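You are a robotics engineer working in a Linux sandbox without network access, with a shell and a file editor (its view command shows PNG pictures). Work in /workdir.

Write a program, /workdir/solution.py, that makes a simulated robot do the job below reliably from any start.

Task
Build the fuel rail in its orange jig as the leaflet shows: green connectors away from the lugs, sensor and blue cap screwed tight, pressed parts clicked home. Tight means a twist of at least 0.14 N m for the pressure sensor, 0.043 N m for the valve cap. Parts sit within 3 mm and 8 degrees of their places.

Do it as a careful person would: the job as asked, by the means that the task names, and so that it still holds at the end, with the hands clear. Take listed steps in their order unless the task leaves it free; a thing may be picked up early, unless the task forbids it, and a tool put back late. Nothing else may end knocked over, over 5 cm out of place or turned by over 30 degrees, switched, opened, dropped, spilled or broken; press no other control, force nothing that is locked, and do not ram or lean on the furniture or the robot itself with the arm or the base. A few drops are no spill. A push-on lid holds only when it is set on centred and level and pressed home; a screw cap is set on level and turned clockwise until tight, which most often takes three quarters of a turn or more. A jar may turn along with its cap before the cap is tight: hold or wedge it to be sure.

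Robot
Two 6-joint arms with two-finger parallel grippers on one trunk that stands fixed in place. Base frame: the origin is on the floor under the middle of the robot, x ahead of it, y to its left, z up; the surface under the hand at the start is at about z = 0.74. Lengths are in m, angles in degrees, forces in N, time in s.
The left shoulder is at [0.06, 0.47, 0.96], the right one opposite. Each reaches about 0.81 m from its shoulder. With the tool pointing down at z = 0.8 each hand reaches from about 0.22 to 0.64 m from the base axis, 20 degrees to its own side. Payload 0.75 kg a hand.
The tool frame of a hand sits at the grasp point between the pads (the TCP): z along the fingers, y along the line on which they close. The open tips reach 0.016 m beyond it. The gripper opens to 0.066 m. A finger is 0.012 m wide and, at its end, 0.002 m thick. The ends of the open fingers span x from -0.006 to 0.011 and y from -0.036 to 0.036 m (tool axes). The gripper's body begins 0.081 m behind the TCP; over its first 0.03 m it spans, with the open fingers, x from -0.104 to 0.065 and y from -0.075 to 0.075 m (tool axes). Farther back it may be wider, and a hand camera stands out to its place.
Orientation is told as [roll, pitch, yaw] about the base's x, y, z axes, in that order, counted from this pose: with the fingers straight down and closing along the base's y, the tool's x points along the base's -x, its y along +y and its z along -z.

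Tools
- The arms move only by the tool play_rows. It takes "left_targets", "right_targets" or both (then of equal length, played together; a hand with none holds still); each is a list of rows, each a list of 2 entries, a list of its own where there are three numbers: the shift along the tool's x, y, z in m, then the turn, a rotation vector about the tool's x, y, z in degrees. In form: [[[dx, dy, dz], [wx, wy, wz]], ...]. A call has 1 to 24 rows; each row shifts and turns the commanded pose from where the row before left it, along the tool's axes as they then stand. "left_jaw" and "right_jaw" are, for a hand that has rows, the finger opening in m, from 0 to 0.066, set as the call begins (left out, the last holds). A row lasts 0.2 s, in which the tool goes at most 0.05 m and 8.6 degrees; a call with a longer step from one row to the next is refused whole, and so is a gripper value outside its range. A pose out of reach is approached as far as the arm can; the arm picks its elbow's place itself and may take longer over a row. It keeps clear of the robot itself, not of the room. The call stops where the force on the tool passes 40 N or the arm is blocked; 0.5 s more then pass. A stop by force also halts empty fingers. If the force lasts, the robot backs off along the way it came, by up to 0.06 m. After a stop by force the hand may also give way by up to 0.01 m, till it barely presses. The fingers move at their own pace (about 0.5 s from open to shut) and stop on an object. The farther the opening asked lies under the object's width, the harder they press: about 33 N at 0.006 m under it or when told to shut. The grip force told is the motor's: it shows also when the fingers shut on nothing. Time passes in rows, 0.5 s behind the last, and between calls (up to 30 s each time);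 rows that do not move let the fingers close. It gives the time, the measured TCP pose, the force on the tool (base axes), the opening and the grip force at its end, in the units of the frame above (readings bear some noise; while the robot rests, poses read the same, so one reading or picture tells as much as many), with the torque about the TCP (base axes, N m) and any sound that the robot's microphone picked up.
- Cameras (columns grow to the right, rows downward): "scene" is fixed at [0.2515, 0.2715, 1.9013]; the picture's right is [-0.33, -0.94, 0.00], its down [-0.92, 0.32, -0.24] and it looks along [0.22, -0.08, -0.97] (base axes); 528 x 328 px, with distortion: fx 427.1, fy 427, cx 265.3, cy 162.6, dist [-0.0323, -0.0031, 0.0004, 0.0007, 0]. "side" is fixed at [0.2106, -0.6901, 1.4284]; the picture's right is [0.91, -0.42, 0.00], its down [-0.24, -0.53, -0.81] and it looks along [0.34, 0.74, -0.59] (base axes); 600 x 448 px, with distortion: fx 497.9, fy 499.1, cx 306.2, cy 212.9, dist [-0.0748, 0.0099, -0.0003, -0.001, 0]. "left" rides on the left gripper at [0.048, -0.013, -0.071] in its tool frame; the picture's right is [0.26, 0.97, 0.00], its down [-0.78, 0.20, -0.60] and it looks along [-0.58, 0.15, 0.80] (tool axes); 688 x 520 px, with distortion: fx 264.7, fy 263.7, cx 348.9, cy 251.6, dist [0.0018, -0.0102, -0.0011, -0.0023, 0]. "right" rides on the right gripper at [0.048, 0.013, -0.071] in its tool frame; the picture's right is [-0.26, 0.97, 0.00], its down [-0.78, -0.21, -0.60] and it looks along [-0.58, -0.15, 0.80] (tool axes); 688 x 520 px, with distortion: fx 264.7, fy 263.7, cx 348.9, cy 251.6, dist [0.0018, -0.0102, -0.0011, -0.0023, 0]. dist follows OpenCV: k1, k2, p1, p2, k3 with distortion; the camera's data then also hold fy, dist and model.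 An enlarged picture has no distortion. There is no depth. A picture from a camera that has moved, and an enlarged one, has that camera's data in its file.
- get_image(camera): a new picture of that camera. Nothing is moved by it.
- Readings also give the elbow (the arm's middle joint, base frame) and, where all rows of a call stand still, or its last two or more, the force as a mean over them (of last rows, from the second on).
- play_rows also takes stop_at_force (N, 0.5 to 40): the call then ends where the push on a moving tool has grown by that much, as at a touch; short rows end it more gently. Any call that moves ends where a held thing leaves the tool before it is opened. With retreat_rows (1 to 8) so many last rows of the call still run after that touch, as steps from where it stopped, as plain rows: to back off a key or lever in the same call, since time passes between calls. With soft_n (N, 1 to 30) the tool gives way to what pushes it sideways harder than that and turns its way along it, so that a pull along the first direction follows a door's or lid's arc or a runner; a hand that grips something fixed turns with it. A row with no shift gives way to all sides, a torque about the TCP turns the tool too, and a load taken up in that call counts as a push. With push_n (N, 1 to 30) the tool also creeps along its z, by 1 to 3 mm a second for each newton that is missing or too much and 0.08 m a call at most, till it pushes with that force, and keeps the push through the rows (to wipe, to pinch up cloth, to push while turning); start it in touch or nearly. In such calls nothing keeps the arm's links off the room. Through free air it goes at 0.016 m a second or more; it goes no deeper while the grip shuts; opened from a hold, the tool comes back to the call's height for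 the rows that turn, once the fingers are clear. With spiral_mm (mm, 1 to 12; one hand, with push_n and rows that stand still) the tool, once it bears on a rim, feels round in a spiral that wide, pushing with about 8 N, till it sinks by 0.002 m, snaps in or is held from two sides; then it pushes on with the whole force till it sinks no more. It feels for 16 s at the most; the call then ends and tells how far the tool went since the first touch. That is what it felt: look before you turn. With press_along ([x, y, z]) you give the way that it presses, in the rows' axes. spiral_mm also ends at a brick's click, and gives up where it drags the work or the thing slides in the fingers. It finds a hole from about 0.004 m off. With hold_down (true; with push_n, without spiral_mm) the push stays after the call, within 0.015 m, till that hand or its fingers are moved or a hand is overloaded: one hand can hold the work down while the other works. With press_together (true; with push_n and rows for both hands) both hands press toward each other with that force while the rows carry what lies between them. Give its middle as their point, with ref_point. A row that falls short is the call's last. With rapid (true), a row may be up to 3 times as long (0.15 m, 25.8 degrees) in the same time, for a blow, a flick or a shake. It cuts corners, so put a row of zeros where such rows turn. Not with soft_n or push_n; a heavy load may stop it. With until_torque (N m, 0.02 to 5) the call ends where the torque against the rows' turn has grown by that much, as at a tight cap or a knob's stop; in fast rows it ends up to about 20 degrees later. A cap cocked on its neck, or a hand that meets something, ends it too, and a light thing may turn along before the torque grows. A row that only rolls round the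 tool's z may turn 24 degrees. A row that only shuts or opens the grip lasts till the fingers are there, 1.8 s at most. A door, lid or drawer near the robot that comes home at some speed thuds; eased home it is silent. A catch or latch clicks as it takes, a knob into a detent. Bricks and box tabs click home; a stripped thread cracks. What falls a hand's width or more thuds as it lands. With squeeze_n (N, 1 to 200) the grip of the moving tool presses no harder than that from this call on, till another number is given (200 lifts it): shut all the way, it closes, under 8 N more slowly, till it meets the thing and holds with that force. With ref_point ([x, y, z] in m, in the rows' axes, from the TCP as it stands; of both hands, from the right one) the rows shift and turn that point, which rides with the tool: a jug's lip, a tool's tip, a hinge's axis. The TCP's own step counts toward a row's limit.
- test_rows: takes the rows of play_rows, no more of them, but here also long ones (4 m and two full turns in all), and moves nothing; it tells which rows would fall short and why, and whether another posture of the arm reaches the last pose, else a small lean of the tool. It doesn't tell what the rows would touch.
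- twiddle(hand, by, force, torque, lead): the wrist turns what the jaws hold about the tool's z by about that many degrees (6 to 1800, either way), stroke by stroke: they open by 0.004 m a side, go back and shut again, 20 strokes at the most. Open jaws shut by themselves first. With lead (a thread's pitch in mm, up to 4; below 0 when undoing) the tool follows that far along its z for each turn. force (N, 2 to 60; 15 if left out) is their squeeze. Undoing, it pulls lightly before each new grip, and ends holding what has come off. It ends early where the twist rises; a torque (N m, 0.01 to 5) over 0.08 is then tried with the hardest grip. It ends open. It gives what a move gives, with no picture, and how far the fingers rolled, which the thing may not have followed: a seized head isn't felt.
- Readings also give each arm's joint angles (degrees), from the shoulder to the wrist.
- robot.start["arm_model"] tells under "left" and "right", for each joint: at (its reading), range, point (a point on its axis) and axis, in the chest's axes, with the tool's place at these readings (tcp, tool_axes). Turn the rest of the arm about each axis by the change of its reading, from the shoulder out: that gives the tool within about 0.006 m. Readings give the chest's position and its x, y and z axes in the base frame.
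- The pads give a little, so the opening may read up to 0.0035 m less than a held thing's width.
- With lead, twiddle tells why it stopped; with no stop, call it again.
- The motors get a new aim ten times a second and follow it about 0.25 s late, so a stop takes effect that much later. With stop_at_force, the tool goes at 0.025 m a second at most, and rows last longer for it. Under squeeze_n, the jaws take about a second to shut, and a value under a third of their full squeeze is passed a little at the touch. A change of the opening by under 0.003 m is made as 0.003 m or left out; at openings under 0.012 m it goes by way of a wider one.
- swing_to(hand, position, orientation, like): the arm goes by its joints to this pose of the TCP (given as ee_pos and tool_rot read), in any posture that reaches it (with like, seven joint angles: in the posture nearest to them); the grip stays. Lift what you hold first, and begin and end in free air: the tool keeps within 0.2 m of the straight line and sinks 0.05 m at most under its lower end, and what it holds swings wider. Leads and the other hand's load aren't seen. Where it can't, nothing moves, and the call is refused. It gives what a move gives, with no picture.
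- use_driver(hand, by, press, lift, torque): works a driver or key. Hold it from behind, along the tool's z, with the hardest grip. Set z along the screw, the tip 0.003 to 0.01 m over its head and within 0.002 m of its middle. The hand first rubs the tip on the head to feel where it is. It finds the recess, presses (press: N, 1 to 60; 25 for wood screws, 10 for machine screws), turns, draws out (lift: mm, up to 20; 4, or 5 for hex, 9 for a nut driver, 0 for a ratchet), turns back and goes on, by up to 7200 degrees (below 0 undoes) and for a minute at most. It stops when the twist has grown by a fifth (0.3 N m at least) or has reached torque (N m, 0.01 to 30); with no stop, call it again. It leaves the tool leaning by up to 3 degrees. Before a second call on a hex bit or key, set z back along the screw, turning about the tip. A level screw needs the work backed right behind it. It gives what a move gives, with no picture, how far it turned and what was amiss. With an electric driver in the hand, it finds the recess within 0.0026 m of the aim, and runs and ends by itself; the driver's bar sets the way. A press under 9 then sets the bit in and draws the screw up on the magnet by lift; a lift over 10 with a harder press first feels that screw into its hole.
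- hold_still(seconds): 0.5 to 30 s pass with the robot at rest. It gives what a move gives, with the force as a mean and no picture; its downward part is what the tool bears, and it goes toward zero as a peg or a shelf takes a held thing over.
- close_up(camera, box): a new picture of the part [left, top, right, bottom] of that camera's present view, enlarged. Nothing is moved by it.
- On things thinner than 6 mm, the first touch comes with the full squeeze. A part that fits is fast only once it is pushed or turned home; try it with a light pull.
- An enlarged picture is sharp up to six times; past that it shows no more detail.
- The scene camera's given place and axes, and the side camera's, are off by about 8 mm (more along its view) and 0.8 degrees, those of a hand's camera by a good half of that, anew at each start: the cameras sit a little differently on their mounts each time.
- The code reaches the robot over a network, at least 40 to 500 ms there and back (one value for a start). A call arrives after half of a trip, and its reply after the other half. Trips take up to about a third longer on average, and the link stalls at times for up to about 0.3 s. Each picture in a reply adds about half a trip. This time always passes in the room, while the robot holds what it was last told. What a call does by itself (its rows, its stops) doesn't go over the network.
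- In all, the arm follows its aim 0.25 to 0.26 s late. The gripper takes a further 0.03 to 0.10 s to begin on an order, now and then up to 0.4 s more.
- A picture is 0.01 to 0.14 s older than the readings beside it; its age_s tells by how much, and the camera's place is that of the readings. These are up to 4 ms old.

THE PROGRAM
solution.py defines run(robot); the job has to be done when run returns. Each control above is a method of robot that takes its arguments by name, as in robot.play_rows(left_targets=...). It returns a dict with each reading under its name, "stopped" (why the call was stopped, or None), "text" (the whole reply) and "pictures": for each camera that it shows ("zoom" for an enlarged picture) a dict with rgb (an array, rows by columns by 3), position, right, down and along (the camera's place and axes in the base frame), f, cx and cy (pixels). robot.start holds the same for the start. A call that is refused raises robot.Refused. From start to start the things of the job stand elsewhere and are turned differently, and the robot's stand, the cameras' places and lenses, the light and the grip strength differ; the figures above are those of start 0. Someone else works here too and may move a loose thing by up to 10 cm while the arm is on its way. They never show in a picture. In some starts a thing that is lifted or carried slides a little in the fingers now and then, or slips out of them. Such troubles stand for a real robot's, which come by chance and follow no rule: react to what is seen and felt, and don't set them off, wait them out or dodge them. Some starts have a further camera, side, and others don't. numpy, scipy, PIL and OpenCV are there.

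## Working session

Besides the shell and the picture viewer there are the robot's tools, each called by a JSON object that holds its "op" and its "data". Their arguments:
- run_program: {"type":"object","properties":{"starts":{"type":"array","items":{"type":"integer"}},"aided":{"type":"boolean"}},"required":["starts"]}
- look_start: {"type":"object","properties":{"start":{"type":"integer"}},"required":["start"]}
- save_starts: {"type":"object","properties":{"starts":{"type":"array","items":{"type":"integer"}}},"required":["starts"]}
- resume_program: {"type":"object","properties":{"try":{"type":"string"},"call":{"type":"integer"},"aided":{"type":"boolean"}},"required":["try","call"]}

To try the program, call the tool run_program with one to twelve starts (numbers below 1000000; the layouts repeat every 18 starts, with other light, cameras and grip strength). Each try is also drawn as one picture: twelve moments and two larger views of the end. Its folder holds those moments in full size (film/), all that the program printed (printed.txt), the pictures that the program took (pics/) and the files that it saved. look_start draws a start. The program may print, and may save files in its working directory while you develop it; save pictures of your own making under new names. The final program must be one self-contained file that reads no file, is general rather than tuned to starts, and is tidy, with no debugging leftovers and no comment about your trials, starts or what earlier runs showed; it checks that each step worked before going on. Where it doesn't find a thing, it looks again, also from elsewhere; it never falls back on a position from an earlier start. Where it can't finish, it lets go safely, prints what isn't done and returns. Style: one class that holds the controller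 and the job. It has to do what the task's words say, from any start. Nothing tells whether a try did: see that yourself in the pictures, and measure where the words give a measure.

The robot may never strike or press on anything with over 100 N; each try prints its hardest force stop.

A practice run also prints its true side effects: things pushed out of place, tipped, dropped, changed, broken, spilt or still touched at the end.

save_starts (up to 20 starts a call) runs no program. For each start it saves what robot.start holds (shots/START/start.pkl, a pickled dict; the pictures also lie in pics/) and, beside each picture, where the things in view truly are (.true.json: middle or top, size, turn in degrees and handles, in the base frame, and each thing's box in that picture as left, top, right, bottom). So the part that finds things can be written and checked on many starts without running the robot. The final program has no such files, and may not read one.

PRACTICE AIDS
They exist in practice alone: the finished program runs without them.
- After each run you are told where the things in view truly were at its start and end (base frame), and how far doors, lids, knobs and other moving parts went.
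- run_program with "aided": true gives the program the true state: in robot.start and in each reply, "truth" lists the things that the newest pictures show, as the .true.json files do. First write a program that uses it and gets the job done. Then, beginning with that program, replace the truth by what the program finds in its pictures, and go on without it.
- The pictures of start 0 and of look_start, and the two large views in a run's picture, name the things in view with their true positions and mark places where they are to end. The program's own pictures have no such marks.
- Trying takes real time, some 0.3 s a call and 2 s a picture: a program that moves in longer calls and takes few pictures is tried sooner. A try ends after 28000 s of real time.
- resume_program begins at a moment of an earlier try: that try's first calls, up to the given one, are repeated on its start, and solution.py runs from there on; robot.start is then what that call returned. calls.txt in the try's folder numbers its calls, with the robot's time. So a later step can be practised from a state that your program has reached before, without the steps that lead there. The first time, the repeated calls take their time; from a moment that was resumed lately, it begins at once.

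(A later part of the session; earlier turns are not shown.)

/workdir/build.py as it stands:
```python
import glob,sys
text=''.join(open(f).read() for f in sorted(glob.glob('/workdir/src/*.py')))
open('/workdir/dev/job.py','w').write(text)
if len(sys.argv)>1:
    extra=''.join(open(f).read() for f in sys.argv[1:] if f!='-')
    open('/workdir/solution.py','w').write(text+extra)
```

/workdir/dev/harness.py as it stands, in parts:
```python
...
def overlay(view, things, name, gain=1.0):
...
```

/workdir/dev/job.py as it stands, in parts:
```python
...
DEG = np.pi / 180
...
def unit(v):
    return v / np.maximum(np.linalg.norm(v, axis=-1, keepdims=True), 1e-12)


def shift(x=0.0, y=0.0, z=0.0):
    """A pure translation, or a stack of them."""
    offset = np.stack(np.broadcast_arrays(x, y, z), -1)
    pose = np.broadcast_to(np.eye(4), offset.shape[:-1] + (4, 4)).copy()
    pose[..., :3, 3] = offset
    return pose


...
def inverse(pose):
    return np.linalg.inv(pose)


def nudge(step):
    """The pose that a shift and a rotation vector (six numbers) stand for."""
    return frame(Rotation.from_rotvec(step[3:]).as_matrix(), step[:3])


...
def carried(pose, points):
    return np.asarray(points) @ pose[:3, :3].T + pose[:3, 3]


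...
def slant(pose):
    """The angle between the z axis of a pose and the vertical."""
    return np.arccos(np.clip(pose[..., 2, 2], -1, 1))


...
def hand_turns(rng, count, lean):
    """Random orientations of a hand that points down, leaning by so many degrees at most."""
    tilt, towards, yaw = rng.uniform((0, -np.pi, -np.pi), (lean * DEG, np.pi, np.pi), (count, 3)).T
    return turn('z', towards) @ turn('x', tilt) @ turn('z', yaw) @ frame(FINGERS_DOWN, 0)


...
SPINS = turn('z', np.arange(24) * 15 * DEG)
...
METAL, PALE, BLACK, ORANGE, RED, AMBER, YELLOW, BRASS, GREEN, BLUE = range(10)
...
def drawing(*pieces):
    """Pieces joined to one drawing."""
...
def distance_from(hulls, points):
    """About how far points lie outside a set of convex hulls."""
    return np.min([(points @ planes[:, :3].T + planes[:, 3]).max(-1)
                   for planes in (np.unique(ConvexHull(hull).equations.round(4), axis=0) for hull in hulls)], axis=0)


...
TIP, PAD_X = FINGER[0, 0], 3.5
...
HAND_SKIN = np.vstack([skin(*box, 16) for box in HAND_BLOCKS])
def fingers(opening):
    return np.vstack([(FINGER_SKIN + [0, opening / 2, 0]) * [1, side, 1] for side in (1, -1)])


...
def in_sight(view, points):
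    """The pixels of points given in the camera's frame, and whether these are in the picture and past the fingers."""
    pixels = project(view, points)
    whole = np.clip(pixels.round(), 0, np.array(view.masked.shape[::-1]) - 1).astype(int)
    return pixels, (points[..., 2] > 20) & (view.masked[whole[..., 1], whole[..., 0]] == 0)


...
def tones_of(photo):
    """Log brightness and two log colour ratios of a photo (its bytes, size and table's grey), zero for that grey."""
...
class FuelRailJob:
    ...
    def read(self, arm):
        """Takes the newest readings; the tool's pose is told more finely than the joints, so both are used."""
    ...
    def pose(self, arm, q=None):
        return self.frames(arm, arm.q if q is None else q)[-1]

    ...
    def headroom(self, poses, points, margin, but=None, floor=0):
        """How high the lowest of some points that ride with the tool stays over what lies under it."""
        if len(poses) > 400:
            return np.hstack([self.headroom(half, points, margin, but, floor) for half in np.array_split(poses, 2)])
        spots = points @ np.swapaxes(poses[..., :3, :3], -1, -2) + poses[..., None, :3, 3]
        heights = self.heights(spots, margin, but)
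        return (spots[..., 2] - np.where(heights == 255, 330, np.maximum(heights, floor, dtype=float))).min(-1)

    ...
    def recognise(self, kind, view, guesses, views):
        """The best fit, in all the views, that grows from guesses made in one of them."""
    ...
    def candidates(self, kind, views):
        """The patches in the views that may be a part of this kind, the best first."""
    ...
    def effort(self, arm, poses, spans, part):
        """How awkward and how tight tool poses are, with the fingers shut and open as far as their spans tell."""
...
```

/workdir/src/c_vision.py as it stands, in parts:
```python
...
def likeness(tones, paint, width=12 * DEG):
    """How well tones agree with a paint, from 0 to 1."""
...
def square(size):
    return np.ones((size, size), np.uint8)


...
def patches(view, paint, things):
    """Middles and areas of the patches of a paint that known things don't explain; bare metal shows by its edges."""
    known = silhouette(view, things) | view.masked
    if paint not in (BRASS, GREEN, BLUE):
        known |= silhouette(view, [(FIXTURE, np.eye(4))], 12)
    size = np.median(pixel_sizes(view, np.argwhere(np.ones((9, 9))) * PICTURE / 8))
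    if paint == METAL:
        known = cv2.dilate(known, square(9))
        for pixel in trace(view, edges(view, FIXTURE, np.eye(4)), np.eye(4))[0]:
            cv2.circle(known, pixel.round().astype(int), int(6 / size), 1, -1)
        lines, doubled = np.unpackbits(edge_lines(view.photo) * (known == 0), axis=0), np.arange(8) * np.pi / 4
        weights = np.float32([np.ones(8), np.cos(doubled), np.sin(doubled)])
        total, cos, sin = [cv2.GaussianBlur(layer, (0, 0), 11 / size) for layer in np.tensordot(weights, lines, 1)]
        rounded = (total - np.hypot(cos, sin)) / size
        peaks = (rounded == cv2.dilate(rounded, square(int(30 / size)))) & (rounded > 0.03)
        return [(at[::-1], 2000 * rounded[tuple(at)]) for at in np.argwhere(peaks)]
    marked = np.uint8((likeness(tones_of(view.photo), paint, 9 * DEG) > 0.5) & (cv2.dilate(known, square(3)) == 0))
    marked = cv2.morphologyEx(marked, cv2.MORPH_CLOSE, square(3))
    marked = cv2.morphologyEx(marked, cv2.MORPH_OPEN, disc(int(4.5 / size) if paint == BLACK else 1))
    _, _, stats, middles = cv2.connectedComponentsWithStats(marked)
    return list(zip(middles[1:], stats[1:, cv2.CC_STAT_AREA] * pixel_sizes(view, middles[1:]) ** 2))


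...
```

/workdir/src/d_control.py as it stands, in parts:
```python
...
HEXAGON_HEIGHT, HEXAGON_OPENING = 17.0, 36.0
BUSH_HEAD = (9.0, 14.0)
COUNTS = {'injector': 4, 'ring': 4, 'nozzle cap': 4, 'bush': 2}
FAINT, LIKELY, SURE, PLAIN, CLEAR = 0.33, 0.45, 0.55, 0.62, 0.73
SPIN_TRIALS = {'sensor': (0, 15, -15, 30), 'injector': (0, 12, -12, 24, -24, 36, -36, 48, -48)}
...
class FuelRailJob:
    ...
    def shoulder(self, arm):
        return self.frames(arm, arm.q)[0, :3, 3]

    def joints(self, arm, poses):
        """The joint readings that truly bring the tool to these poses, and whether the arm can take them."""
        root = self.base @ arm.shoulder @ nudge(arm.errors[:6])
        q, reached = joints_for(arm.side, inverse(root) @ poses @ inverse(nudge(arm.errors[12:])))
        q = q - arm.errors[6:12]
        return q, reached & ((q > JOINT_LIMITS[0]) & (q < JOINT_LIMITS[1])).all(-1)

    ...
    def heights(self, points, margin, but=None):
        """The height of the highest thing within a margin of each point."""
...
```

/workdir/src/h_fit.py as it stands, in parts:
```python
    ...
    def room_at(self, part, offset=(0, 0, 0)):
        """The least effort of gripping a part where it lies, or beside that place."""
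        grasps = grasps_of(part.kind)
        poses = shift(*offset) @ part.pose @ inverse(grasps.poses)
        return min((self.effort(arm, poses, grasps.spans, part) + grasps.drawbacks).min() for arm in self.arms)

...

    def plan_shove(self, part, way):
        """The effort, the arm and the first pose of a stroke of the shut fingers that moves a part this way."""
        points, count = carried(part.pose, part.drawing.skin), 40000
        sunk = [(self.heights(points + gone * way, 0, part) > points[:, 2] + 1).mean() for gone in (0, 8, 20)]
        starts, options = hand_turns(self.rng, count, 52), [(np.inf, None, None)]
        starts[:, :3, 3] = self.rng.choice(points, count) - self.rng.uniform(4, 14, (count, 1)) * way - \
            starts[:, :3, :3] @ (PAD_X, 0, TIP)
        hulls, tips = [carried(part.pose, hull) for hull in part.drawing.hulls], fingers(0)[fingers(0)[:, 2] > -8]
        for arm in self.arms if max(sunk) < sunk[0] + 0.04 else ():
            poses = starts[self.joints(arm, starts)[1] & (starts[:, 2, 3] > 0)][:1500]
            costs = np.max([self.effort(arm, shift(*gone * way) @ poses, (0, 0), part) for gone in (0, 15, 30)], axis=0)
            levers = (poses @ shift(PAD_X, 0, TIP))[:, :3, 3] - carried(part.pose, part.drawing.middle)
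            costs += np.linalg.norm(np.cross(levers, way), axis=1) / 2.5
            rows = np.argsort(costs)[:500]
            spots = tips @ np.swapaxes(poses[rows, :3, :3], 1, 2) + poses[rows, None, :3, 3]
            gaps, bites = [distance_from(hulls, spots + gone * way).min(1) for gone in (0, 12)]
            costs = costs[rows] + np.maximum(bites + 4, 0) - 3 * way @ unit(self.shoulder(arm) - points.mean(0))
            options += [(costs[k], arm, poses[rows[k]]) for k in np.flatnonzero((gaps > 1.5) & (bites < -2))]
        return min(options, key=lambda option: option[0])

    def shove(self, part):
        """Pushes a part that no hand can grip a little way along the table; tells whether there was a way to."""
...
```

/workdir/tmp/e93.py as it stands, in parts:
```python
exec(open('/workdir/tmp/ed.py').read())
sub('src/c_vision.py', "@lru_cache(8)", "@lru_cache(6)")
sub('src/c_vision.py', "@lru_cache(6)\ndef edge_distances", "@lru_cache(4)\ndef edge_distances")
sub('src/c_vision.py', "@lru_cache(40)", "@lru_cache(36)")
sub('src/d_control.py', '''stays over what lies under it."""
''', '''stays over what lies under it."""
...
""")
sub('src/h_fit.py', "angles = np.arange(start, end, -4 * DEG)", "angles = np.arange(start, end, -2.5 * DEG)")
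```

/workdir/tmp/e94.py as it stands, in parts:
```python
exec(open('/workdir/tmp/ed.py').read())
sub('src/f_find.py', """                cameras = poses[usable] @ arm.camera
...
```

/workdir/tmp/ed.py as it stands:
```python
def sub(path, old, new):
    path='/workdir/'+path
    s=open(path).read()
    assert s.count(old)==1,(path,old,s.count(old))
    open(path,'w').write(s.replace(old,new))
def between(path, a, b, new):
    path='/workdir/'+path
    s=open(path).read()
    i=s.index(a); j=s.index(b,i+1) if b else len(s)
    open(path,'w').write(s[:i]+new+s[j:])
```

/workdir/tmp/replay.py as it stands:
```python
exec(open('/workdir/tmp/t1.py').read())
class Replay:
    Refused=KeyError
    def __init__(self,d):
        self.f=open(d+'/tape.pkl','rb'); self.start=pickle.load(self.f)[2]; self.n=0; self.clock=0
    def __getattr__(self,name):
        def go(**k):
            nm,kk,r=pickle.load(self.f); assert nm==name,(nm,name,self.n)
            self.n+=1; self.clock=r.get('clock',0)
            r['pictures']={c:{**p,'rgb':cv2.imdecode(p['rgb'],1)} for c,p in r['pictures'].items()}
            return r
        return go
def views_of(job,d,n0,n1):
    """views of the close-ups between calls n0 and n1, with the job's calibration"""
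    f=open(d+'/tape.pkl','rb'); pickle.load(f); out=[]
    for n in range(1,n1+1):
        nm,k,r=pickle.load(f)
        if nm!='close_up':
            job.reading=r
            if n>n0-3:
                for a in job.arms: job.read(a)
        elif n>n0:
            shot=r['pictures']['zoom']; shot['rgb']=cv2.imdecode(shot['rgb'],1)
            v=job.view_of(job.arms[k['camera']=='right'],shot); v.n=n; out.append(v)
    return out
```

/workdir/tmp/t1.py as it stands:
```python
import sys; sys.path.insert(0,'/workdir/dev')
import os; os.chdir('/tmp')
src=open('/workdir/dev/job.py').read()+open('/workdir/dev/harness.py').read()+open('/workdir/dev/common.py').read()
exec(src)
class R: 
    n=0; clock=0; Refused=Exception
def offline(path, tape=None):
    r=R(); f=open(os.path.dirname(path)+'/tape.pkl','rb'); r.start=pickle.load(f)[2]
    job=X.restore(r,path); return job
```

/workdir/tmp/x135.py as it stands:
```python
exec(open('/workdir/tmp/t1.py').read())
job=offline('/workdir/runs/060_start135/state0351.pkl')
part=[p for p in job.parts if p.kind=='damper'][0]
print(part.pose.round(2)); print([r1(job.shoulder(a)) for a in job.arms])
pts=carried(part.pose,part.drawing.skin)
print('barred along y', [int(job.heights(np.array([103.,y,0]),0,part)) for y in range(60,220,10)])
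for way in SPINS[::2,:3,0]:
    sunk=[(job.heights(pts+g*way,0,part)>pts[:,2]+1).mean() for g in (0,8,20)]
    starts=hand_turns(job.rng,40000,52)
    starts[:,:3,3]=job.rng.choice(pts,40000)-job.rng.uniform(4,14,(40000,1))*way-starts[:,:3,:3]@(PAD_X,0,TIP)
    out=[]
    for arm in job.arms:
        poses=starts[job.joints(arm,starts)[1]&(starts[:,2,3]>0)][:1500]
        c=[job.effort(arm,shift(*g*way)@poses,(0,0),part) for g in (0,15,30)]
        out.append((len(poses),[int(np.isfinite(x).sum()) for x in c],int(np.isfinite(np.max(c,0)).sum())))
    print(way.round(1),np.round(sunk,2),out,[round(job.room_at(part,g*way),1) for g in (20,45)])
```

```bash
cd /workdir; cat > tmp/y132.py <<'E'
exec(open('/workdir/tmp/replay.py').read())
d='/workdir/runs/060_start132'
job=offline(d+'/state0679.pkl')
views=views_of(job,d,398,679)
P=carried(job.base,(213,-6,749))
ims=[]
for v in views:
    px,ok=in_sight(v,carried(inverse(v.pose),P[None]))
    if v.n in (405,413,441,530):
        t=tones_of(v.photo)
        im=overlay(v,[],None)
        L=np.clip((t[...,0]+2)/2.2*255,0,255).astype(np.uint8)
        ims.append(np.hstack([im,cv2.applyColorMap(L,cv2.COLORMAP_JET)]))
cv2.imwrite('/workdir/tmp/m.png',cv2.resize(np.vstack(ims),None,fx=.65,fy=.65,interpolation=cv2.INTER_AREA))
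E
python3 tmp/y132.py; grep -n "MARKS" -A14 src/b_shapes.py | head -40
```

```text
231:MARKS = {
232-    'rail': (BRASS, (-93, 0, 27), 30, ((0, 0),)),
233-    'injector': (GREEN, (0, -17, 26), 60, ((80, 0), (94, 0), (80, 180), (94, 180), (88, -40), (88, -140))),
234-    'sensor': (BRASS, (0, 0, 15), 120, ((88, 0), (100, 0), (88, 30), (100, 30), (55, 0), (0, 0), (180, 0))),
235-    'ring': (AMBER, (0, 0, 6), 90, ((0, 0), (90, 0))),
236-    'nozzle cap': (YELLOW, (0, 0, 9), 80, ANY_WAY),
237-    'inlet cap': (RED, (0, 0, 9), 80, ANY_WAY),
238-    'valve cap': (BLUE, (0, 0, 8), 70, ANY_WAY),
239-    'bush': (BLACK, (0, 0, 13), 110, ANY_WAY),
240-    'damper': (METAL, (0, 0, 19), 150, (*ANY_WAY, (51, 0), (129, 0))),
241-}
242-
243-# Sections of a finger in the tool frame: z, x from, x to, inner face beyond half the opening, thickness.
244-FINGER = np.array([(15.8, -1.5, 8.5, 0.1, 1.6), (-24.6, -15.7, 16.4, 3.9, 15.6), (-45, -27, 28, 5, 23),
245-                   (-66, -31, 31, 5, 23)])
```

View /workdir/tmp/m.png

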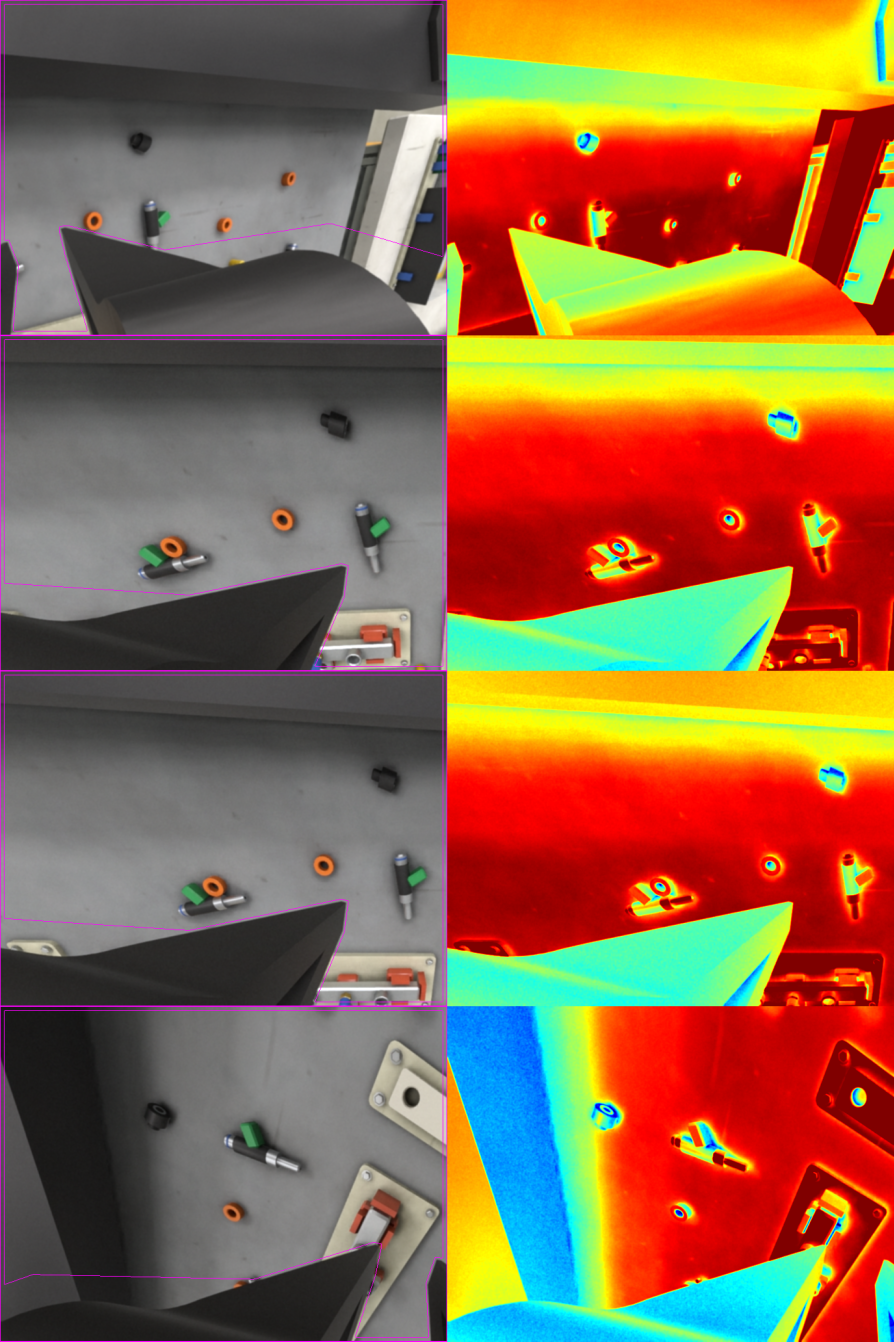

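```bash
cd /workdir; python3 - <<'E'
exec(open('/workdir/tmp/ed.py').read())
sub('src/c_vision.py',"""    marked = np.uint8((likeness(tones_of(view.photo), paint, 9 * DEG) > 0.5) & (cv2.dilate(known, square(3)) == 0))
""","""    tones = tones_of(view.photo).copy()
    if paint == BLACK:
        tones[..., 0] -= np.minimum(cv2.morphologyEx(tones[..., 0], cv2.MORPH_CLOSE, square(int(25 / size) * 2 + 1)), 0)
    marked = np.uint8((likeness(tones, paint, 9 * DEG) > 0.5) & (cv2.dilate(known, square(3)) == 0))
""")
E
python3 build.py; python3 tmp/x132.py
cat > tmp/z132.py <<'E'
exec(open('/workdir/tmp/replay.py').read())
d='/workdir/runs/060_start132'
job=offline(d+'/state0679.pkl')
views=views_of(job,d,398,460)
print([p.kind for p in job.parts if p.pose is None])
for c in job.candidates('bush',views)[:8]:
    f=job.recognise('bush',c.view,c.guesses,views)
    print(c.view.n,c.spot.round(),round(c.misfit,2),round(f.merit,2),f.pose[:3,3].round(),f.pose[2,2].round(2))
E
python3 tmp/z132.py
```

```text
bush at [-108.44 -242.59    9.  ] open True
400 left [[597. 105.]] [(array([654., 146.]), 380)]
401 left [[ 42. 111.]] [(array([ 98., 151.]), 402)]
405 right [[176. 218.]] [(array([214., 219.]), 476)]
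410 left [[514.  63.]] [(array([585.,  89.]), 344)]
413 left [[451. 135.]] [(array([519., 136.]), 496)]
433 left [[530. 485.]] [(array([658., 488.]), 421)]
435 left [[639.  21.]] []
436 left [[83. 28.]] [(array([129.,  58.]), 39), (array([137.,  94.]), 187)]
441 left [[531. 161.]] [(array([595., 166.]), 481)]
460 right [[135. 262.]] [(array([ 73., 226.]), 273), (array([228., 390.]), 17290)]
530 left [[242. 223.]] [(array([249., 167.]), 382)]
533 left [[ 95. 151.]] [(array([158., 153.]), 338)]
552 left [[676. 320.]] [(array([624., 309.]), 465)]
553 left [[120. 322.]] [(array([ 68., 311.]), 451), (array([124., 379.]), 140), (array([208., 402.]), 1890)]
587 left [[153. 334.]] [(array([200., 327.]), 452)]
602 left [[590. 372.]] [(array([553., 327.]), 92), (array([598., 461.]), 3298)]
603 left [[ 35. 373.]] [(array([ 57., 192.]), 102), (array([ 43., 461.]), 3429)]
635 left [[141. 285.]] [(array([133., 211.]), 287)]
647 left [[538. 115.]] [(array([602., 129.]), 469)]
['bush']
448 [247.  34.  12.] 0.32 0.74 [258.  24.   9.] -0.04
452 [244.  30.  12.] 0.33 0.73 [258.  24.   9.] -0.04
424 [-154. -233.   12.] 0.34 0.64 [-134. -246.    8.] -0.07
400 [-147. -242.   12.] 0.41 0.7 [-133. -246.    9.] -0.0
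429 [-726.  141.   12.] 0.42 0.29 [-731.  151.   13.] -0.31
445 [-697. -161.   12.] 0.43 0.16 [-690. -149.    7.] 0.14
405 [-141. -241.   12.] 0.45 0.69 [-133. -246.    9.] -0.0
441 [-147. -242.   12.] 0.45 0.67 [-133. -246.    9.] -0.01
```

```bash
cd /workdir; time python3 tmp/x135.py; cat src/a_base.py | sed -n 60,177p
```

```text
[[ -0.65   0.18   0.74 103.34]
 [ -0.12  -0.98   0.13 103.92]
 [  0.75  -0.     0.66   1.91]
 [  0.     0.     0.     1.  ]]
[array([-372.4, -440.3,  219.8]), array([ 570.3, -449.5,  219.1])]
barred along y [0, 0, 0, 0, 0, 0, 0, 0, 0, 0, 0, 0, 0, 0, 0, 0]
[1. 0. 0.] [0.01 0.01 0.01] [(937, [24, 9, 0], 0), (1173, [10, 8, 9], 1)] [np.float64(inf), np.float64(3.1)]
[0.9 0.5 0. ] [0.01 0.01 0.01] [(1012, [13, 2, 0], 0), (1420, [12, 33, 81], 10)] [np.float64(4.7), np.float64(4.8)]
[0.5 0.9 0. ] [0.01 0.01 0.01] [(1087, [14, 4, 0], 0), (1500, [4, 31, 55], 1)] [np.float64(9.7), np.float64(10.0)]
[0. 1. 0.] [0.01 0.01 0.01] [(976, [7, 6, 2], 0), (1500, [10, 16, 13], 0)] [np.float64(inf), np.float64(inf)]
[-0.5  0.9  0. ] [0.01 0.01 0.01] [(749, [3, 12, 16], 0), (1500, [15, 8, 9], 0)] [np.float64(inf), np.float64(inf)]
[-0.9  0.5  0. ] [0.01 0.01 0.01] [(524, [1, 7, 29], 1), (1500, [18, 13, 5], 0)] [np.float64(inf), np.float64(inf)]
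[-1.  0.  0.] [0.01 0.01 0.01] [(378, [0, 0, 1], 0), (1500, [35, 10, 3], 0)] [np.float64(inf), np.float64(inf)]
[-0.9 -0.5  0. ] [0.01 0.01 0.01] [(315, [3, 1, 0], 0), (1500, [44, 11, 1], 0)] [np.float64(inf), np.float64(inf)]
[-0.5 -0.9  0. ] [0.01 0.01 0.01] [(312, [2, 1, 0], 0), (1278, [44, 2, 0], 0)] [np.float64(inf), np.float64(inf)]
[-0. -1.  0.] [0.01 0.01 0.01] [(377, [4, 0, 0], 0), (1035, [22, 0, 0], 0)] [np.float64(inf), np.float64(inf)]
[ 0.5 -0.9  0. ] [0.01 0.01 0.01] [(506, [10, 1, 0], 0), (927, [11, 0, 0], 0)] [np.float64(inf), np.float64(inf)]
[ 0.9 -0.5  0. ] [0.01 0.01 0.01] [(732, [17, 3, 2], 0), (1062, [13, 2, 2], 0)] [np.float64(10.8), np.float64(4.2)]
def difference(a, b):
    """The shift and rotation vector that lead from pose a to pose b, in the axes of a."""
    step = inverse(a) @ b
    return np.r_[step[:3, 3], Rotation.from_matrix(step[:3, :3]).as_rotvec()]


def carried(pose, points):
    return np.asarray(points) @ pose[:3, :3].T + pose[:3, 3]


def adjoint(pose):
    """Takes a small motion given in the frame `pose` to the frame that `pose` is given in."""
    rotation = pose[:3, :3]
    return np.block([[rotation, np.cross(pose[:3, 3], rotation.T).T], [np.zeros((3, 3)), rotation]])


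def scatter(lengths, degrees):
    """The covariance of a pose with these standard deviations along and about its axes."""
    return np.diag(np.r_[np.broadcast_to(lengths, 3), np.broadcast_to(degrees, 3) * DEG] ** 2)


def slant(pose):
    """The angle between the z axis of a pose and the vertical."""
    return np.arccos(np.clip(pose[..., 2, 2], -1, 1))


def heading(pose):
    """The angle at which the x axis of a pose points, seen from above."""
    return np.arctan2(pose[1, 0], pose[0, 0])


def apart(a, b, length, degrees):
    """Whether two poses of a part differ by more than so much, in place or in the direction of its axis."""
    return np.linalg.norm(a[:3, 3] - b[:3, 3]) > length or a[:3, 2] @ b[:3, 2] < np.cos(degrees * DEG)


def hand_turns(rng, count, lean):
    """Random orientations of a hand that points down, leaning by so many degrees at most."""
    tilt, towards, yaw = rng.uniform((0, -np.pi, -np.pi), (lean * DEG, np.pi, np.pi), (count, 3)).T
    return turn('z', towards) @ turn('x', tilt) @ turn('z', yaw) @ frame(FINGERS_DOWN, 0)


FINGERS_DOWN = np.diag([-1.0, 1.0, -1.0])
SPINS = turn('z', np.arange(24) * 15 * DEG)


# ---------------------------------------------------------------- the arm

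SIDES = {'left': -1.0, 'right': 1.0}
TABLE_HEIGHT = 740.0
UPPER_ARM, FOREARM, HAND = np.array([60.0, 0.0, 300.0]), 300.0, 199.7
CRANK = np.arctan2(UPPER_ARM[0], UPPER_ARM[2])
LEAST_BEND = 21 * DEG
JOINT_LIMITS = np.array([[-150, -60, 30, -150, 12, -168], [150, 70.5, 150, 150, 122, 168]]) * DEG
JOINT_STIFFNESS = np.array([150, 260, 380, 58, 130, 10]) * 1000.0
SHOULDER_LIFTS = 9.55


def links(side, q):
    """The frames of the six joints and of the tool, seen from the shoulder."""
    q = np.moveaxis(q, -1, 0)
    waist = turn('z', side * q[0])
    shoulder = waist @ turn('y', q[1])
    elbow = shoulder @ shift(*UPPER_ARM) @ turn('y', q[2])
    forearm = elbow @ shift(z=FOREARM) @ turn('z', side * q[3])
    wrist = forearm @ turn('y', q[4])
    flange = wrist @ turn('z', side * q[5])
    return np.array([waist, shoulder, elbow, forearm, wrist, flange, flange @ shift(z=HAND)])


def joint_axes(side, frames):
    return frames[np.arange(6), :3, [2, 1, 1, 2, 1, 2]] * np.array([side, 1, 1, side, 1, side])[:, None]


def jacobian(side, frames, point):
    """How a point that rides with the tool moves and turns with each joint."""
    axes = joint_axes(side, frames)
    return np.vstack([np.cross(axes, point - frames[:6, :3, 3]).T, axes.T])


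def weight_torques(side, q):
    """The torque, in N m, that the arm's own weight puts on each joint."""
    frames = links(side, q)
    axes, torques = joint_axes(side, frames), np.zeros(6)
    for link, mass, centre in ((1, 0.8, (42, 0, 210)), (2, 0.7, (0, 0, 150)), (5, 0.6, (-15, 0, 80))):
        levers = carried(frames[link], centre) - frames[:link + 1, :3, 3]
        torques[:link + 1] += (axes[:link + 1] * np.cross(levers, [0, 0, -0.00981 * mass])).sum(1)
    return torques


def shoulder_load(q, weight):
    """The torque, in N m, on the shoulder from the arm's own weight and from one in the hand."""
    _, shoulder, elbow, forearm, wrist, _ = np.moveaxis(q, -1, 0)
    dip = shoulder + elbow
    hand = np.cos(wrist) * np.sin(dip) + np.sin(wrist) * np.cos(forearm) * np.cos(dip)
    return ((5.58 + 0.306 * weight) * np.sin(shoulder + CRANK) + (2.8 + 0.3 * weight) * np.sin(dip) +
            (0.47 + 0.21 * weight) * hand)


def joints_for(side, poses):
    """Joint angles for tool poses seen from the shoulder, and whether the arm is long enough."""
    wrist = poses[..., :3, 3] - HAND * poses[..., :3, 2]
    radius, upper = np.hypot(wrist[..., 0], wrist[..., 1]), np.linalg.norm(UPPER_ARM)
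    cosine = (radius ** 2 + wrist[..., 2] ** 2 - upper ** 2 - FOREARM ** 2) / (2 * upper * FOREARM)
    bend = np.arccos(np.clip(cosine, -1, np.cos(LEAST_BEND)))
    rise = np.arctan2(radius, wrist[..., 2]) - np.arctan2(FOREARM * np.sin(bend), upper + FOREARM * np.cos(bend))
    waist = np.arctan2(wrist[..., 1], wrist[..., 0])
    rest = turn('y', -rise - bend) @ turn('z', -waist) @ poses
    q = [side * waist, rise - CRANK, bend + CRANK, side * np.arctan2(rest[..., 1, 2], rest[..., 0, 2]),
         slant(rest), side * np.arctan2(rest[..., 2, 1], -rest[..., 2, 0])]
    return np.stack(q, -1), cosine <= np.cos(LEAST_BEND)


def strain(q):
    """How near to its limits an arm is; with the elbow stretched, friction also reads as a large force."""
    _, shoulder, elbow, forearm, wrist, roll = np.moveaxis(q / DEG, -1, 0)
    excesses = ((shoulder - 69.5) / 0.7, (56 - elbow) / 12, (38 - elbow) / 2, (abs(wrist - 68) - 38) / 17)
    return (np.maximum(excesses, 0) ** 2).sum(0) + (forearm / 100) ** 2 + (roll / 160) ** 6
real	0m11.387s
user	0m10.914s
sys	0m0.369s
```

```bash
cd /workdir; sed -n 1,59p src/a_base.py; grep -n "def distance_from" -A14 src/b_shapes.py; grep -n "def fingers" -A16 src/b_shapes.py; grep -n "shove" dev/common.py
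```

```text
"""Builds the fuel rail in its jig.

The hand cameras do all the seeing: drawings of the parts are fitted to the edges in their pictures.
The jig serves as the gauge that both arms are calibrated against, and as the frame of the work:
x runs along the rail to the inlet, y towards the lugs, z up from the table.
Lengths are in mm, angles in radians unless named as degrees; a pose is a 4 x 4 matrix.
"""
from contextlib import contextmanager, suppress
from functools import cache, lru_cache
from itertools import product
from types import SimpleNamespace as Record

import cv2
import numpy as np
from scipy.spatial import ConvexHull
from scipy.spatial.transform import Rotation

DEG = np.pi / 180


# ---------------------------------------------------------------- poses

def unit(v):
    return v / np.maximum(np.linalg.norm(v, axis=-1, keepdims=True), 1e-12)


def shift(x=0.0, y=0.0, z=0.0):
    """A pure translation, or a stack of them."""
    offset = np.stack(np.broadcast_arrays(x, y, z), -1)
    pose = np.broadcast_to(np.eye(4), offset.shape[:-1] + (4, 4)).copy()
    pose[..., :3, 3] = offset
    return pose


def turn(axis, angle):
    """A rotation about axis 'x', 'y' or 'z', or a stack of them."""
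    i, j = {'x': (1, 2), 'y': (2, 0), 'z': (0, 1)}[axis]
    pose = np.broadcast_to(np.eye(4), np.shape(angle) + (4, 4)).copy()
    pose[..., i, i] = pose[..., j, j] = np.cos(angle)
    pose[..., j, i] = np.sin(angle)
    pose[..., i, j] = -pose[..., j, i]
    return pose


def frame(rotation, position):
    pose = np.eye(4)
    pose[:3, :3], pose[:3, 3] = rotation, position
    return pose


def inverse(pose):
    return np.linalg.inv(pose)


def nudge(step):
    """The pose that a shift and a rotation vector (six numbers) stand for."""
    return frame(Rotation.from_rotvec(step[3:]).as_matrix(), step[:3])


96:def distance_from(hulls, points):
97-    """About how far points lie outside a set of convex hulls."""
98-    return np.min([(points @ planes[:, :3].T + planes[:, 3]).max(-1)
99-                   for planes in (np.unique(ConvexHull(hull).equations.round(4), axis=0) for hull in hulls)], axis=0)
100-
101-
102-def hidden(shape, points, eye):
103-    """Which points the drawing hides from the eye."""
104-    sight, covered = eye - points, np.zeros(len(points), bool)
105-    if len(shape.planes):
106-        slope = sight @ shape.planes[:, :3].T
107-        entering = slope < -1e-9
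108-        crossing = -(points @ shape.planes[:, :3].T + shape.planes[:, 3]) / np.where(abs(slope) < 1e-9, 1e-9, slope)
109-        enter = np.maximum.reduceat(np.where(entering, crossing, 0), shape.firsts, 1)
110-        leave = np.minimum.reduceat(np.where(entering, 1, crossing), shape.firsts, 1)
291:def fingers(opening):
292-    return np.vstack([(FINGER_SKIN + [0, opening / 2, 0]) * [1, side, 1] for side in (1, -1)])
293-
294-
295-def hand_hulls(opening):
296-    return [block(*box) for box in HAND_BLOCKS] + [finger_corners(side, opening, FINGER[k:k + 2])
297-                                                   for side in (1, -1) for k in range(len(FINGER) - 1)]
298-
299-
300-# Where a part may be gripped: the height on its axis, its width there, the end that is held, and the drawback.
301-# A hold that is neither by the top nor by the foot only serves to move the part to a better place.
302-TOP, FOOT, NEITHER = range(3)
303-HOLDS = {
304-    'rail': ((26, 22, TOP, 0),),
305-    'injector': ((50.5, 15.6, TOP, 0), (12.5, 16.7, FOOT, 0), (61, 9.4, TOP, 3)),
306-    'sensor': ((35, 16.6, TOP, 0), (15, 27.7, FOOT, 0), (2, 11.1, FOOT, 0.5)),
307-    'ring': ((6.3, 21, TOP, 0),),
85:    def shove(self, part):
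87:        r = super().shove(part)
88:        self.say('shoved', r, None if part.pose is None else (r1(part.pose[:3, 3]), 'room %.1f' % self.room_at(part)))
```

```bash
cd /workdir; python3 - <<'E'
exec(open('/workdir/tmp/ed.py').read())
between('src/h_fit.py',"    def plan_shove(self, part, way):","    def shove(self, part):",'''    def shoving_efforts(self, arm, poses, part, way):
        """The effort of strokes that start at these poses; each flaw that rules one out adds 100 to it."""
        hulls, tips = [carried(part.pose, hull) for hull in part.drawing.hulls], fingers(0)[fingers(0)[:, 2] > -8]
        costs = np.minimum([self.effort(arm, shift(*gone * way) @ poses, (0, 0), part) for gone in (0, 15, 30)], 100)
        spots = tips @ np.swapaxes(poses[:, :3, :3], 1, 2) + poses[:, None, :3, 3]
        gaps, bites = [np.hstack([distance_from(hulls, some + gone * way).min(1) for some in np.array_split(spots, 3)])
                       for gone in (0, 12)]
        levers = (poses @ shift(PAD_X, 0, TIP))[:, :3, 3] - carried(part.pose, part.drawing.middle)
        return (100 * ((costs == 100).sum(0) + (gaps < 1.5) + (bites > -2)) + (costs % 100).max(0) +
                np.linalg.norm(np.cross(levers, way), axis=1) / 2.5 + np.maximum(bites + 4, 0))

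    def plan_shove(self, part, way):
        """The effort, the arm and the first pose of a stroke of the shut fingers that moves a part this way."""
        points, count = carried(part.pose, part.drawing.skin), 40000
        sunk = [(self.heights(points + gone * way, 0, part) > points[:, 2] + 1).mean() for gone in (0, 8, 20)]
        starts, options = hand_turns(self.rng, count, 52), [(np.inf, None, None)]
        starts[:, :3, 3] = self.rng.choice(points, count) - self.rng.uniform(4, 14, (count, 1)) * way - \\
            starts[:, :3, :3] @ (PAD_X, 0, TIP)
        for arm in self.arms if max(sunk) < sunk[0] + 0.04 else ():
            poses = starts[self.joints(arm, starts)[1] & (starts[:, 2, 3] > 0)][:1500]
            for _ in range(4 if len(poses) > 20 else 0):
                costs = self.shoving_efforts(arm, poses, part, way)
                best = poses[np.argsort(costs)[:20]]
                if costs.min() < 100:
                    options.append((costs.min() - 3 * way @ unit(self.shoulder(arm) - points.mean(0)), arm, best[0]))
                poses = self.rng.choice(best, 300) @ [nudge(step) for step in self.rng.normal(0, JITTER, (300, 6))]
        return min(options, key=lambda option: option[0])

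''')
sub('src/d_control.py',"BUSH_HEAD = (9.0, 14.0)\n","BUSH_HEAD = (9.0, 14.0)\nJITTER = np.repeat([2.0, 4 * DEG], 3)\n")
E
python3 build.py; cat > tmp/y135.py <<'E'
exec(open('/workdir/tmp/t1.py').read())
import time
job=offline('/workdir/runs/060_start135/state0351.pkl')
part=[p for p in job.parts if p.kind=='damper'][0]
for way in SPINS[::2,:3,0]:
    t=time.time()
    c,arm,st=job.plan_shove(part,way)
    print(way.round(1),round(c,1),arm and arm.name, st is not None and ((st@shift(PAD_X,0,TIP))[:3,3].round(),round(180-slant(st)/DEG)),[round(float(job.room_at(part,g*way)),1) for g in (20,45)],round(time.time()-t,1))
E
python3 tmp/y135.py; cat tmp/ed.py
```

```text
[1. 0. 0.] inf None False [inf, 3.1] 5.4
[0.9 0.5 0. ] inf None False [4.7, 4.8] 5.1
[0.5 0.9 0. ] inf None False [9.7, 10.0] 5.0
[0. 1. 0.] inf None False [inf, inf] 5.0
[-0.5  0.9  0. ] inf None False [inf, inf] 4.8
[-0.9  0.5  0. ] inf None False [inf, inf] 5.2
[-1.  0.  0.] inf None False [inf, inf] 4.1
[-0.9 -0.5  0. ] 13.2 right (array([131., 131.,  18.]), 47) [inf, inf] 4.5
[-0.5 -0.9  0. ] inf None False [inf, inf] 4.3
[-0. -1.  0.] inf None False [inf, inf] 3.9
[ 0.5 -0.9  0. ] inf None False [inf, inf] 3.7
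[ 0.9 -0.5  0. ] inf None False [10.8, 4.2] 4.2
def sub(path, old, new):
    path='/workdir/'+path
    s=open(path).read()
    assert s.count(old)==1,(path,old,s.count(old))
    open(path,'w').write(s.replace(old,new))
def between(path, a, b, new):
    path='/workdir/'+path
    s=open(path).read()
    i=s.index(a); j=s.index(b,i+1) if b else len(s)
    open(path,'w').write(s[:i]+new+s[j:])
```

```bash
cd /workdir; cat > tmp/y135.py <<'E'
exec(open('/workdir/tmp/t1.py').read())
import time
job=offline('/workdir/runs/060_start135/state0351.pkl')
self=job
part=[p for p in job.parts if p.kind=='damper'][0]
points, count = carried(part.pose, part.drawing.skin), 400000
print(points.min(0),points.max(0), carried(part.pose,part.drawing.middle))
print([(p.kind,p.pose[:3,3].round()) for p in job.parts if p.pose is not None and np.linalg.norm(p.pose[:2,3]-part.pose[:2,3])<200])
way=SPINS[2,:3,0]; arm=job.arms[1]
starts = hand_turns(self.rng, count, 52)
starts[:, :3, 3] = self.rng.choice(points, count) - self.rng.uniform(4, 14, (count, 1)) * way - starts[:, :3, :3] @ (PAD_X, 0, TIP)
poses = starts[self.joints(arm, starts)[1] & (starts[:, 2, 3] > 0)][:15000]
hulls, tips = [carried(part.pose, hull) for hull in part.drawing.hulls], fingers(0)[fingers(0)[:, 2] > -8]
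costs = np.array([self.effort(arm, shift(*gone * way) @ poses, (0, 0), part) for gone in (0, 15, 30)])
spots = tips @ np.swapaxes(poses[:, :3, :3], 1, 2) + poses[:, None, :3, 3]
gaps, bites = [np.hstack([distance_from(hulls, some + gone * way).min(1) for some in np.array_split(spots, 30)]) for gone in (0, 12)]
ok=np.vstack([np.isfinite(costs),gaps>1.5,bites<-2]).T
u,c=np.unique(ok,axis=0,return_counts=True)
for a,b in zip(u,c): print(a.astype(int),b)
good=(gaps>1.5)&(bites<-2)
P=poses[good]
print('tips z',np.percentile((P@shift(PAD_X,0,TIP))[:,2,3],(5,50,95)), 'lean',np.percentile(180-slant(P)/DEG,(5,50,95)))
print('finger room',np.percentile(job.headroom(P,fingers(0),1,part),(5,50,95,100)),'hand room',np.percentile(job.headroom(P,HAND_SKIN,6,part),(5,50,95,100)))
P=poses[np.isfinite(costs).all(0)]
print((P@shift(PAD_X,0,TIP))[:,:3,3].round()[:20])
E
python3 tmp/y135.py
```

```text
[100.49  90.04  -1.42] [134.88 123.39  32.12] [115.27 106.07  12.57]
[('rail', array([ 0.,  0., 26.])), ('inlet cap', array([179.,   0.,  70.])), ('damper', array([103., 104.,   2.]))]
[0 0 0 0 0] 4463
[0 0 0 0 1] 7282
[0 0 0 1 0] 867
[0 0 0 1 1] 580
[0 0 1 0 0] 437
[0 0 1 0 1] 83
[0 0 1 1 0] 27
[0 0 1 1 1] 3
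[0 1 0 0 0] 42
[0 1 0 0 1] 2
[0 1 0 1 0] 2
[0 1 1 0 0] 164
[0 1 1 0 1] 13
[0 1 1 1 0] 11
[1 0 0 0 0] 10
[1 0 0 1 0] 2
[1 0 1 0 0] 9
[1 1 0 0 0] 11
[1 1 1 0 0] 32
[1 1 1 1 0] 2
tips z [ 5.09 16.11 23.16] lean [36.91 45.56 51.22]
finger room [-22.98   3.3   18.97  27.6 ] hand room [-75.3  -55.02 -26.84  -1.93]
[[111. 116.  26.]
 [125.  94.  23.]
 [110. 117.  26.]
 [112. 116.  26.]
 [113. 119.  20.]
 [108. 116.  24.]
 [116. 119.  21.]
 [117. 117.  22.]
 [118. 116.  27.]
 [111.  95.  31.]
 [117. 119.  21.]
 [116. 115.  23.]
 [120. 116.  21.]
 [109. 117.  26.]
 [113. 116.  26.]
 [116. 114.  21.]
 [114. 113.  21.]
 [116. 116.  27.]
 [115. 118.  21.]
 [104. 100.  32.]]
```

```bash
cd /workdir; grep -n "HAND_BLOCKS\|HAND_SKIN =" -A2 src/b_shapes.py | head -20; cat > tmp/y135.py <<'E'
exec(open('/workdir/tmp/t1.py').read())
import time
job=offline('/workdir/runs/060_start135/state0351.pkl')
self=job
part=[p for p in job.parts if p.kind=='damper'][0]
points, count = carried(part.pose, part.drawing.skin), 40000
hulls, tips = [carried(part.pose, hull) for hull in part.drawing.hulls], fingers(0)[fingers(0)[:, 2] > -8]
print(len(tips),len(HAND_SKIN))
def eff(arm,poses,way,L):
    st=[shift(*gone * way) @ poses for gone in (0, L/2, L)]
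    costs = np.minimum([self.effort(arm, p, (0, 0), part) for p in st],100)
    lack = sum(np.maximum(4-self.headroom(p,HAND_SKIN,6,part),0) for p in st)
    spots = tips @ np.swapaxes(poses[:, :3, :3], 1, 2) + poses[:, None, :3, 3]
    gaps, bites = [np.hstack([distance_from(hulls, some + gone * way).min(1) for some in np.array_split(spots, 3)]) for gone in (0, 12)]
    flaws=(costs == 100).sum(0) + (gaps < 1.5) + (bites > -2)
    reach=sum(~self.joints(arm,p)[1]*1.0 for p in st)+3*(np.pi-slant(poses)>52*DEG)
    return 20*flaws+lack+5*np.maximum(2-gaps,0)+5*np.maximum(bites+3,0)+30*reach+(costs%100).max(0)/3, flaws
for L in (30,20):
  for way in SPINS[[0,2,4,22],:3,0]:
    for arm in job.arms:
        starts = hand_turns(self.rng, count, 52)
        starts[:, :3, 3] = self.rng.choice(points, count) - self.rng.uniform(4, 14, (count, 1)) * way - starts[:, :3, :3] @ (PAD_X, 0, TIP)
        poses = starts[self.joints(arm, starts)[1] & (starts[:, 2, 3] > 0)][:1500]
        out=[]
        for _ in range(10):
            c,f=eff(arm,poses,way,L); best=poses[np.argsort(c)[:20]]; out.append((round(c.min()),int(f[c.argmin()])))
            poses = np.vstack([best,self.rng.choice(best, 300) @ [nudge(step) for step in self.rng.normal(0, JITTER, (300, 6))]])
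        print(L,way.round(1),arm.name,out,(best[0]@shift(PAD_X,0,TIP))[:3,3].round(),round(180-slant(best[0])/DEG))
E
python3 tmp/y135.py
```

```text
247:HAND_BLOCKS = [(-42, 42, -75, 75, -125, -72), (-104, -30, -26, 26, -135, -81), (30, 66, -28, 28, -95, -62),
248-               (-36, 36, -36, 36, -235, -120)]
249-
--
288:HAND_SKIN = np.vstack([skin(*box, 16) for box in HAND_BLOCKS])
289-
290-
--
296:    return [block(*box) for box in HAND_BLOCKS] + [finger_corners(side, opening, FINGER[k:k + 2])
297-                                                   for side in (1, -1) for k in range(len(FINGER) - 1)]
298-
332 644
30 [1. 0. 0.] left [(54, 1), (53, 1), (50, 1), (38, 1), (38, 1), (37, 1), (33, 1), (33, 1), (6, 0), (6, 0)] [ 97. 113.  28.] 50
30 [1. 0. 0.] right [(66, 2), (64, 2), (44, 1), (39, 1), (39, 1), (37, 1), (36, 1), (36, 1), (31, 1), (31, 1)] [101. 108.  31.] 48
30 [0.9 0.5 0. ] left [(75, 2), (75, 2), (55, 1), (55, 1), (55, 1), (54, 1), (54, 1), (53, 1), (53, 1), (53, 1)] [ 98. 105.  25.] 45
30 [0.9 0.5 0. ] right [(68, 2), (37, 1), (37, 1), (37, 1), (36, 1), (36, 1), (36, 1), (36, 1), (36, 1), (35, 1)] [103.  95.  32.] 40
30 [0.5 0.9 0. ] left [(54, 1), (54, 1), (54, 1), (54, 1), (54, 1), (54, 1), (54, 1), (54, 1), (54, 1), (54, 1)] [109. 103.  30.] 48
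30 [0.5 0.9 0. ] right [(78, 2), (78, 2), (74, 2), (56, 1), (56, 1), (45, 1), (45, 1), (45, 1), (45, 1), (40, 1)] [114.  99.  34.] 40
30 [ 0.9 -0.5  0. ] left [(61, 2), (37, 1), (30, 1), (3, 0), (3, 0), (3, 0), (3, 0), (3, 0), (3, 0), (3, 0)] [102. 113.  29.] 46
30 [ 0.9 -0.5  0. ] right [(75, 2), (68, 2), (59, 1), (42, 1), (42, 1), (38, 1), (37, 1), (37, 1), (37, 1), (35, 1)] [106. 122.  33.] 52
20 [1. 0. 0.] left [(102, 2), (32, 1), (31, 1), (2, 0), (2, 0), (2, 0), (2, 0), (2, 0), (2, 0), (2, 0)] [ 96. 111.  25.] 45
20 [1. 0. 0.] right [(74, 2), (66, 2), (66, 1), (56, 1), (39, 1), (37, 1), (36, 1), (35, 1), (33, 1), (29, 1)] [ 92. 117.  29.] 46
20 [0.9 0.5 0. ] left [(57, 1), (57, 1), (39, 1), (32, 1), (32, 1), (32, 1), (32, 1), (32, 1), (32, 1), (32, 1)] [104. 100.  32.] 47
20 [0.9 0.5 0. ] right [(68, 2), (35, 1), (33, 1), (27, 1), (26, 1), (6, 0), (6, 0), (3, 0), (3, 0), (3, 0)] [ 96. 105.  29.] 47
20 [0.5 0.9 0. ] left [(81, 2), (57, 1), (57, 1), (48, 1), (38, 1), (38, 1), (35, 1), (33, 1), (31, 1), (31, 1)] [108. 103.  31.] 49
20 [0.5 0.9 0. ] right [(70, 2), (40, 1), (40, 1), (40, 1), (40, 1), (40, 1), (40, 1), (40, 1), (40, 1), (36, 1)] [107.  94.  32.] 41
20 [ 0.9 -0.5  0. ] left [(38, 1), (5, 0), (3, 0), (2, 0), (2, 0), (2, 0), (2, 0), (2, 0), (2, 0), (2, 0)] [104. 116.  29.] 50
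20 [ 0.9 -0.5  0. ] right [(111, 3), (88, 3), (67, 2), (33, 1), (33, 1), (33, 1), (33, 1), (33, 1), (33, 1), (33, 1)] [108. 121.  34.] 45
```

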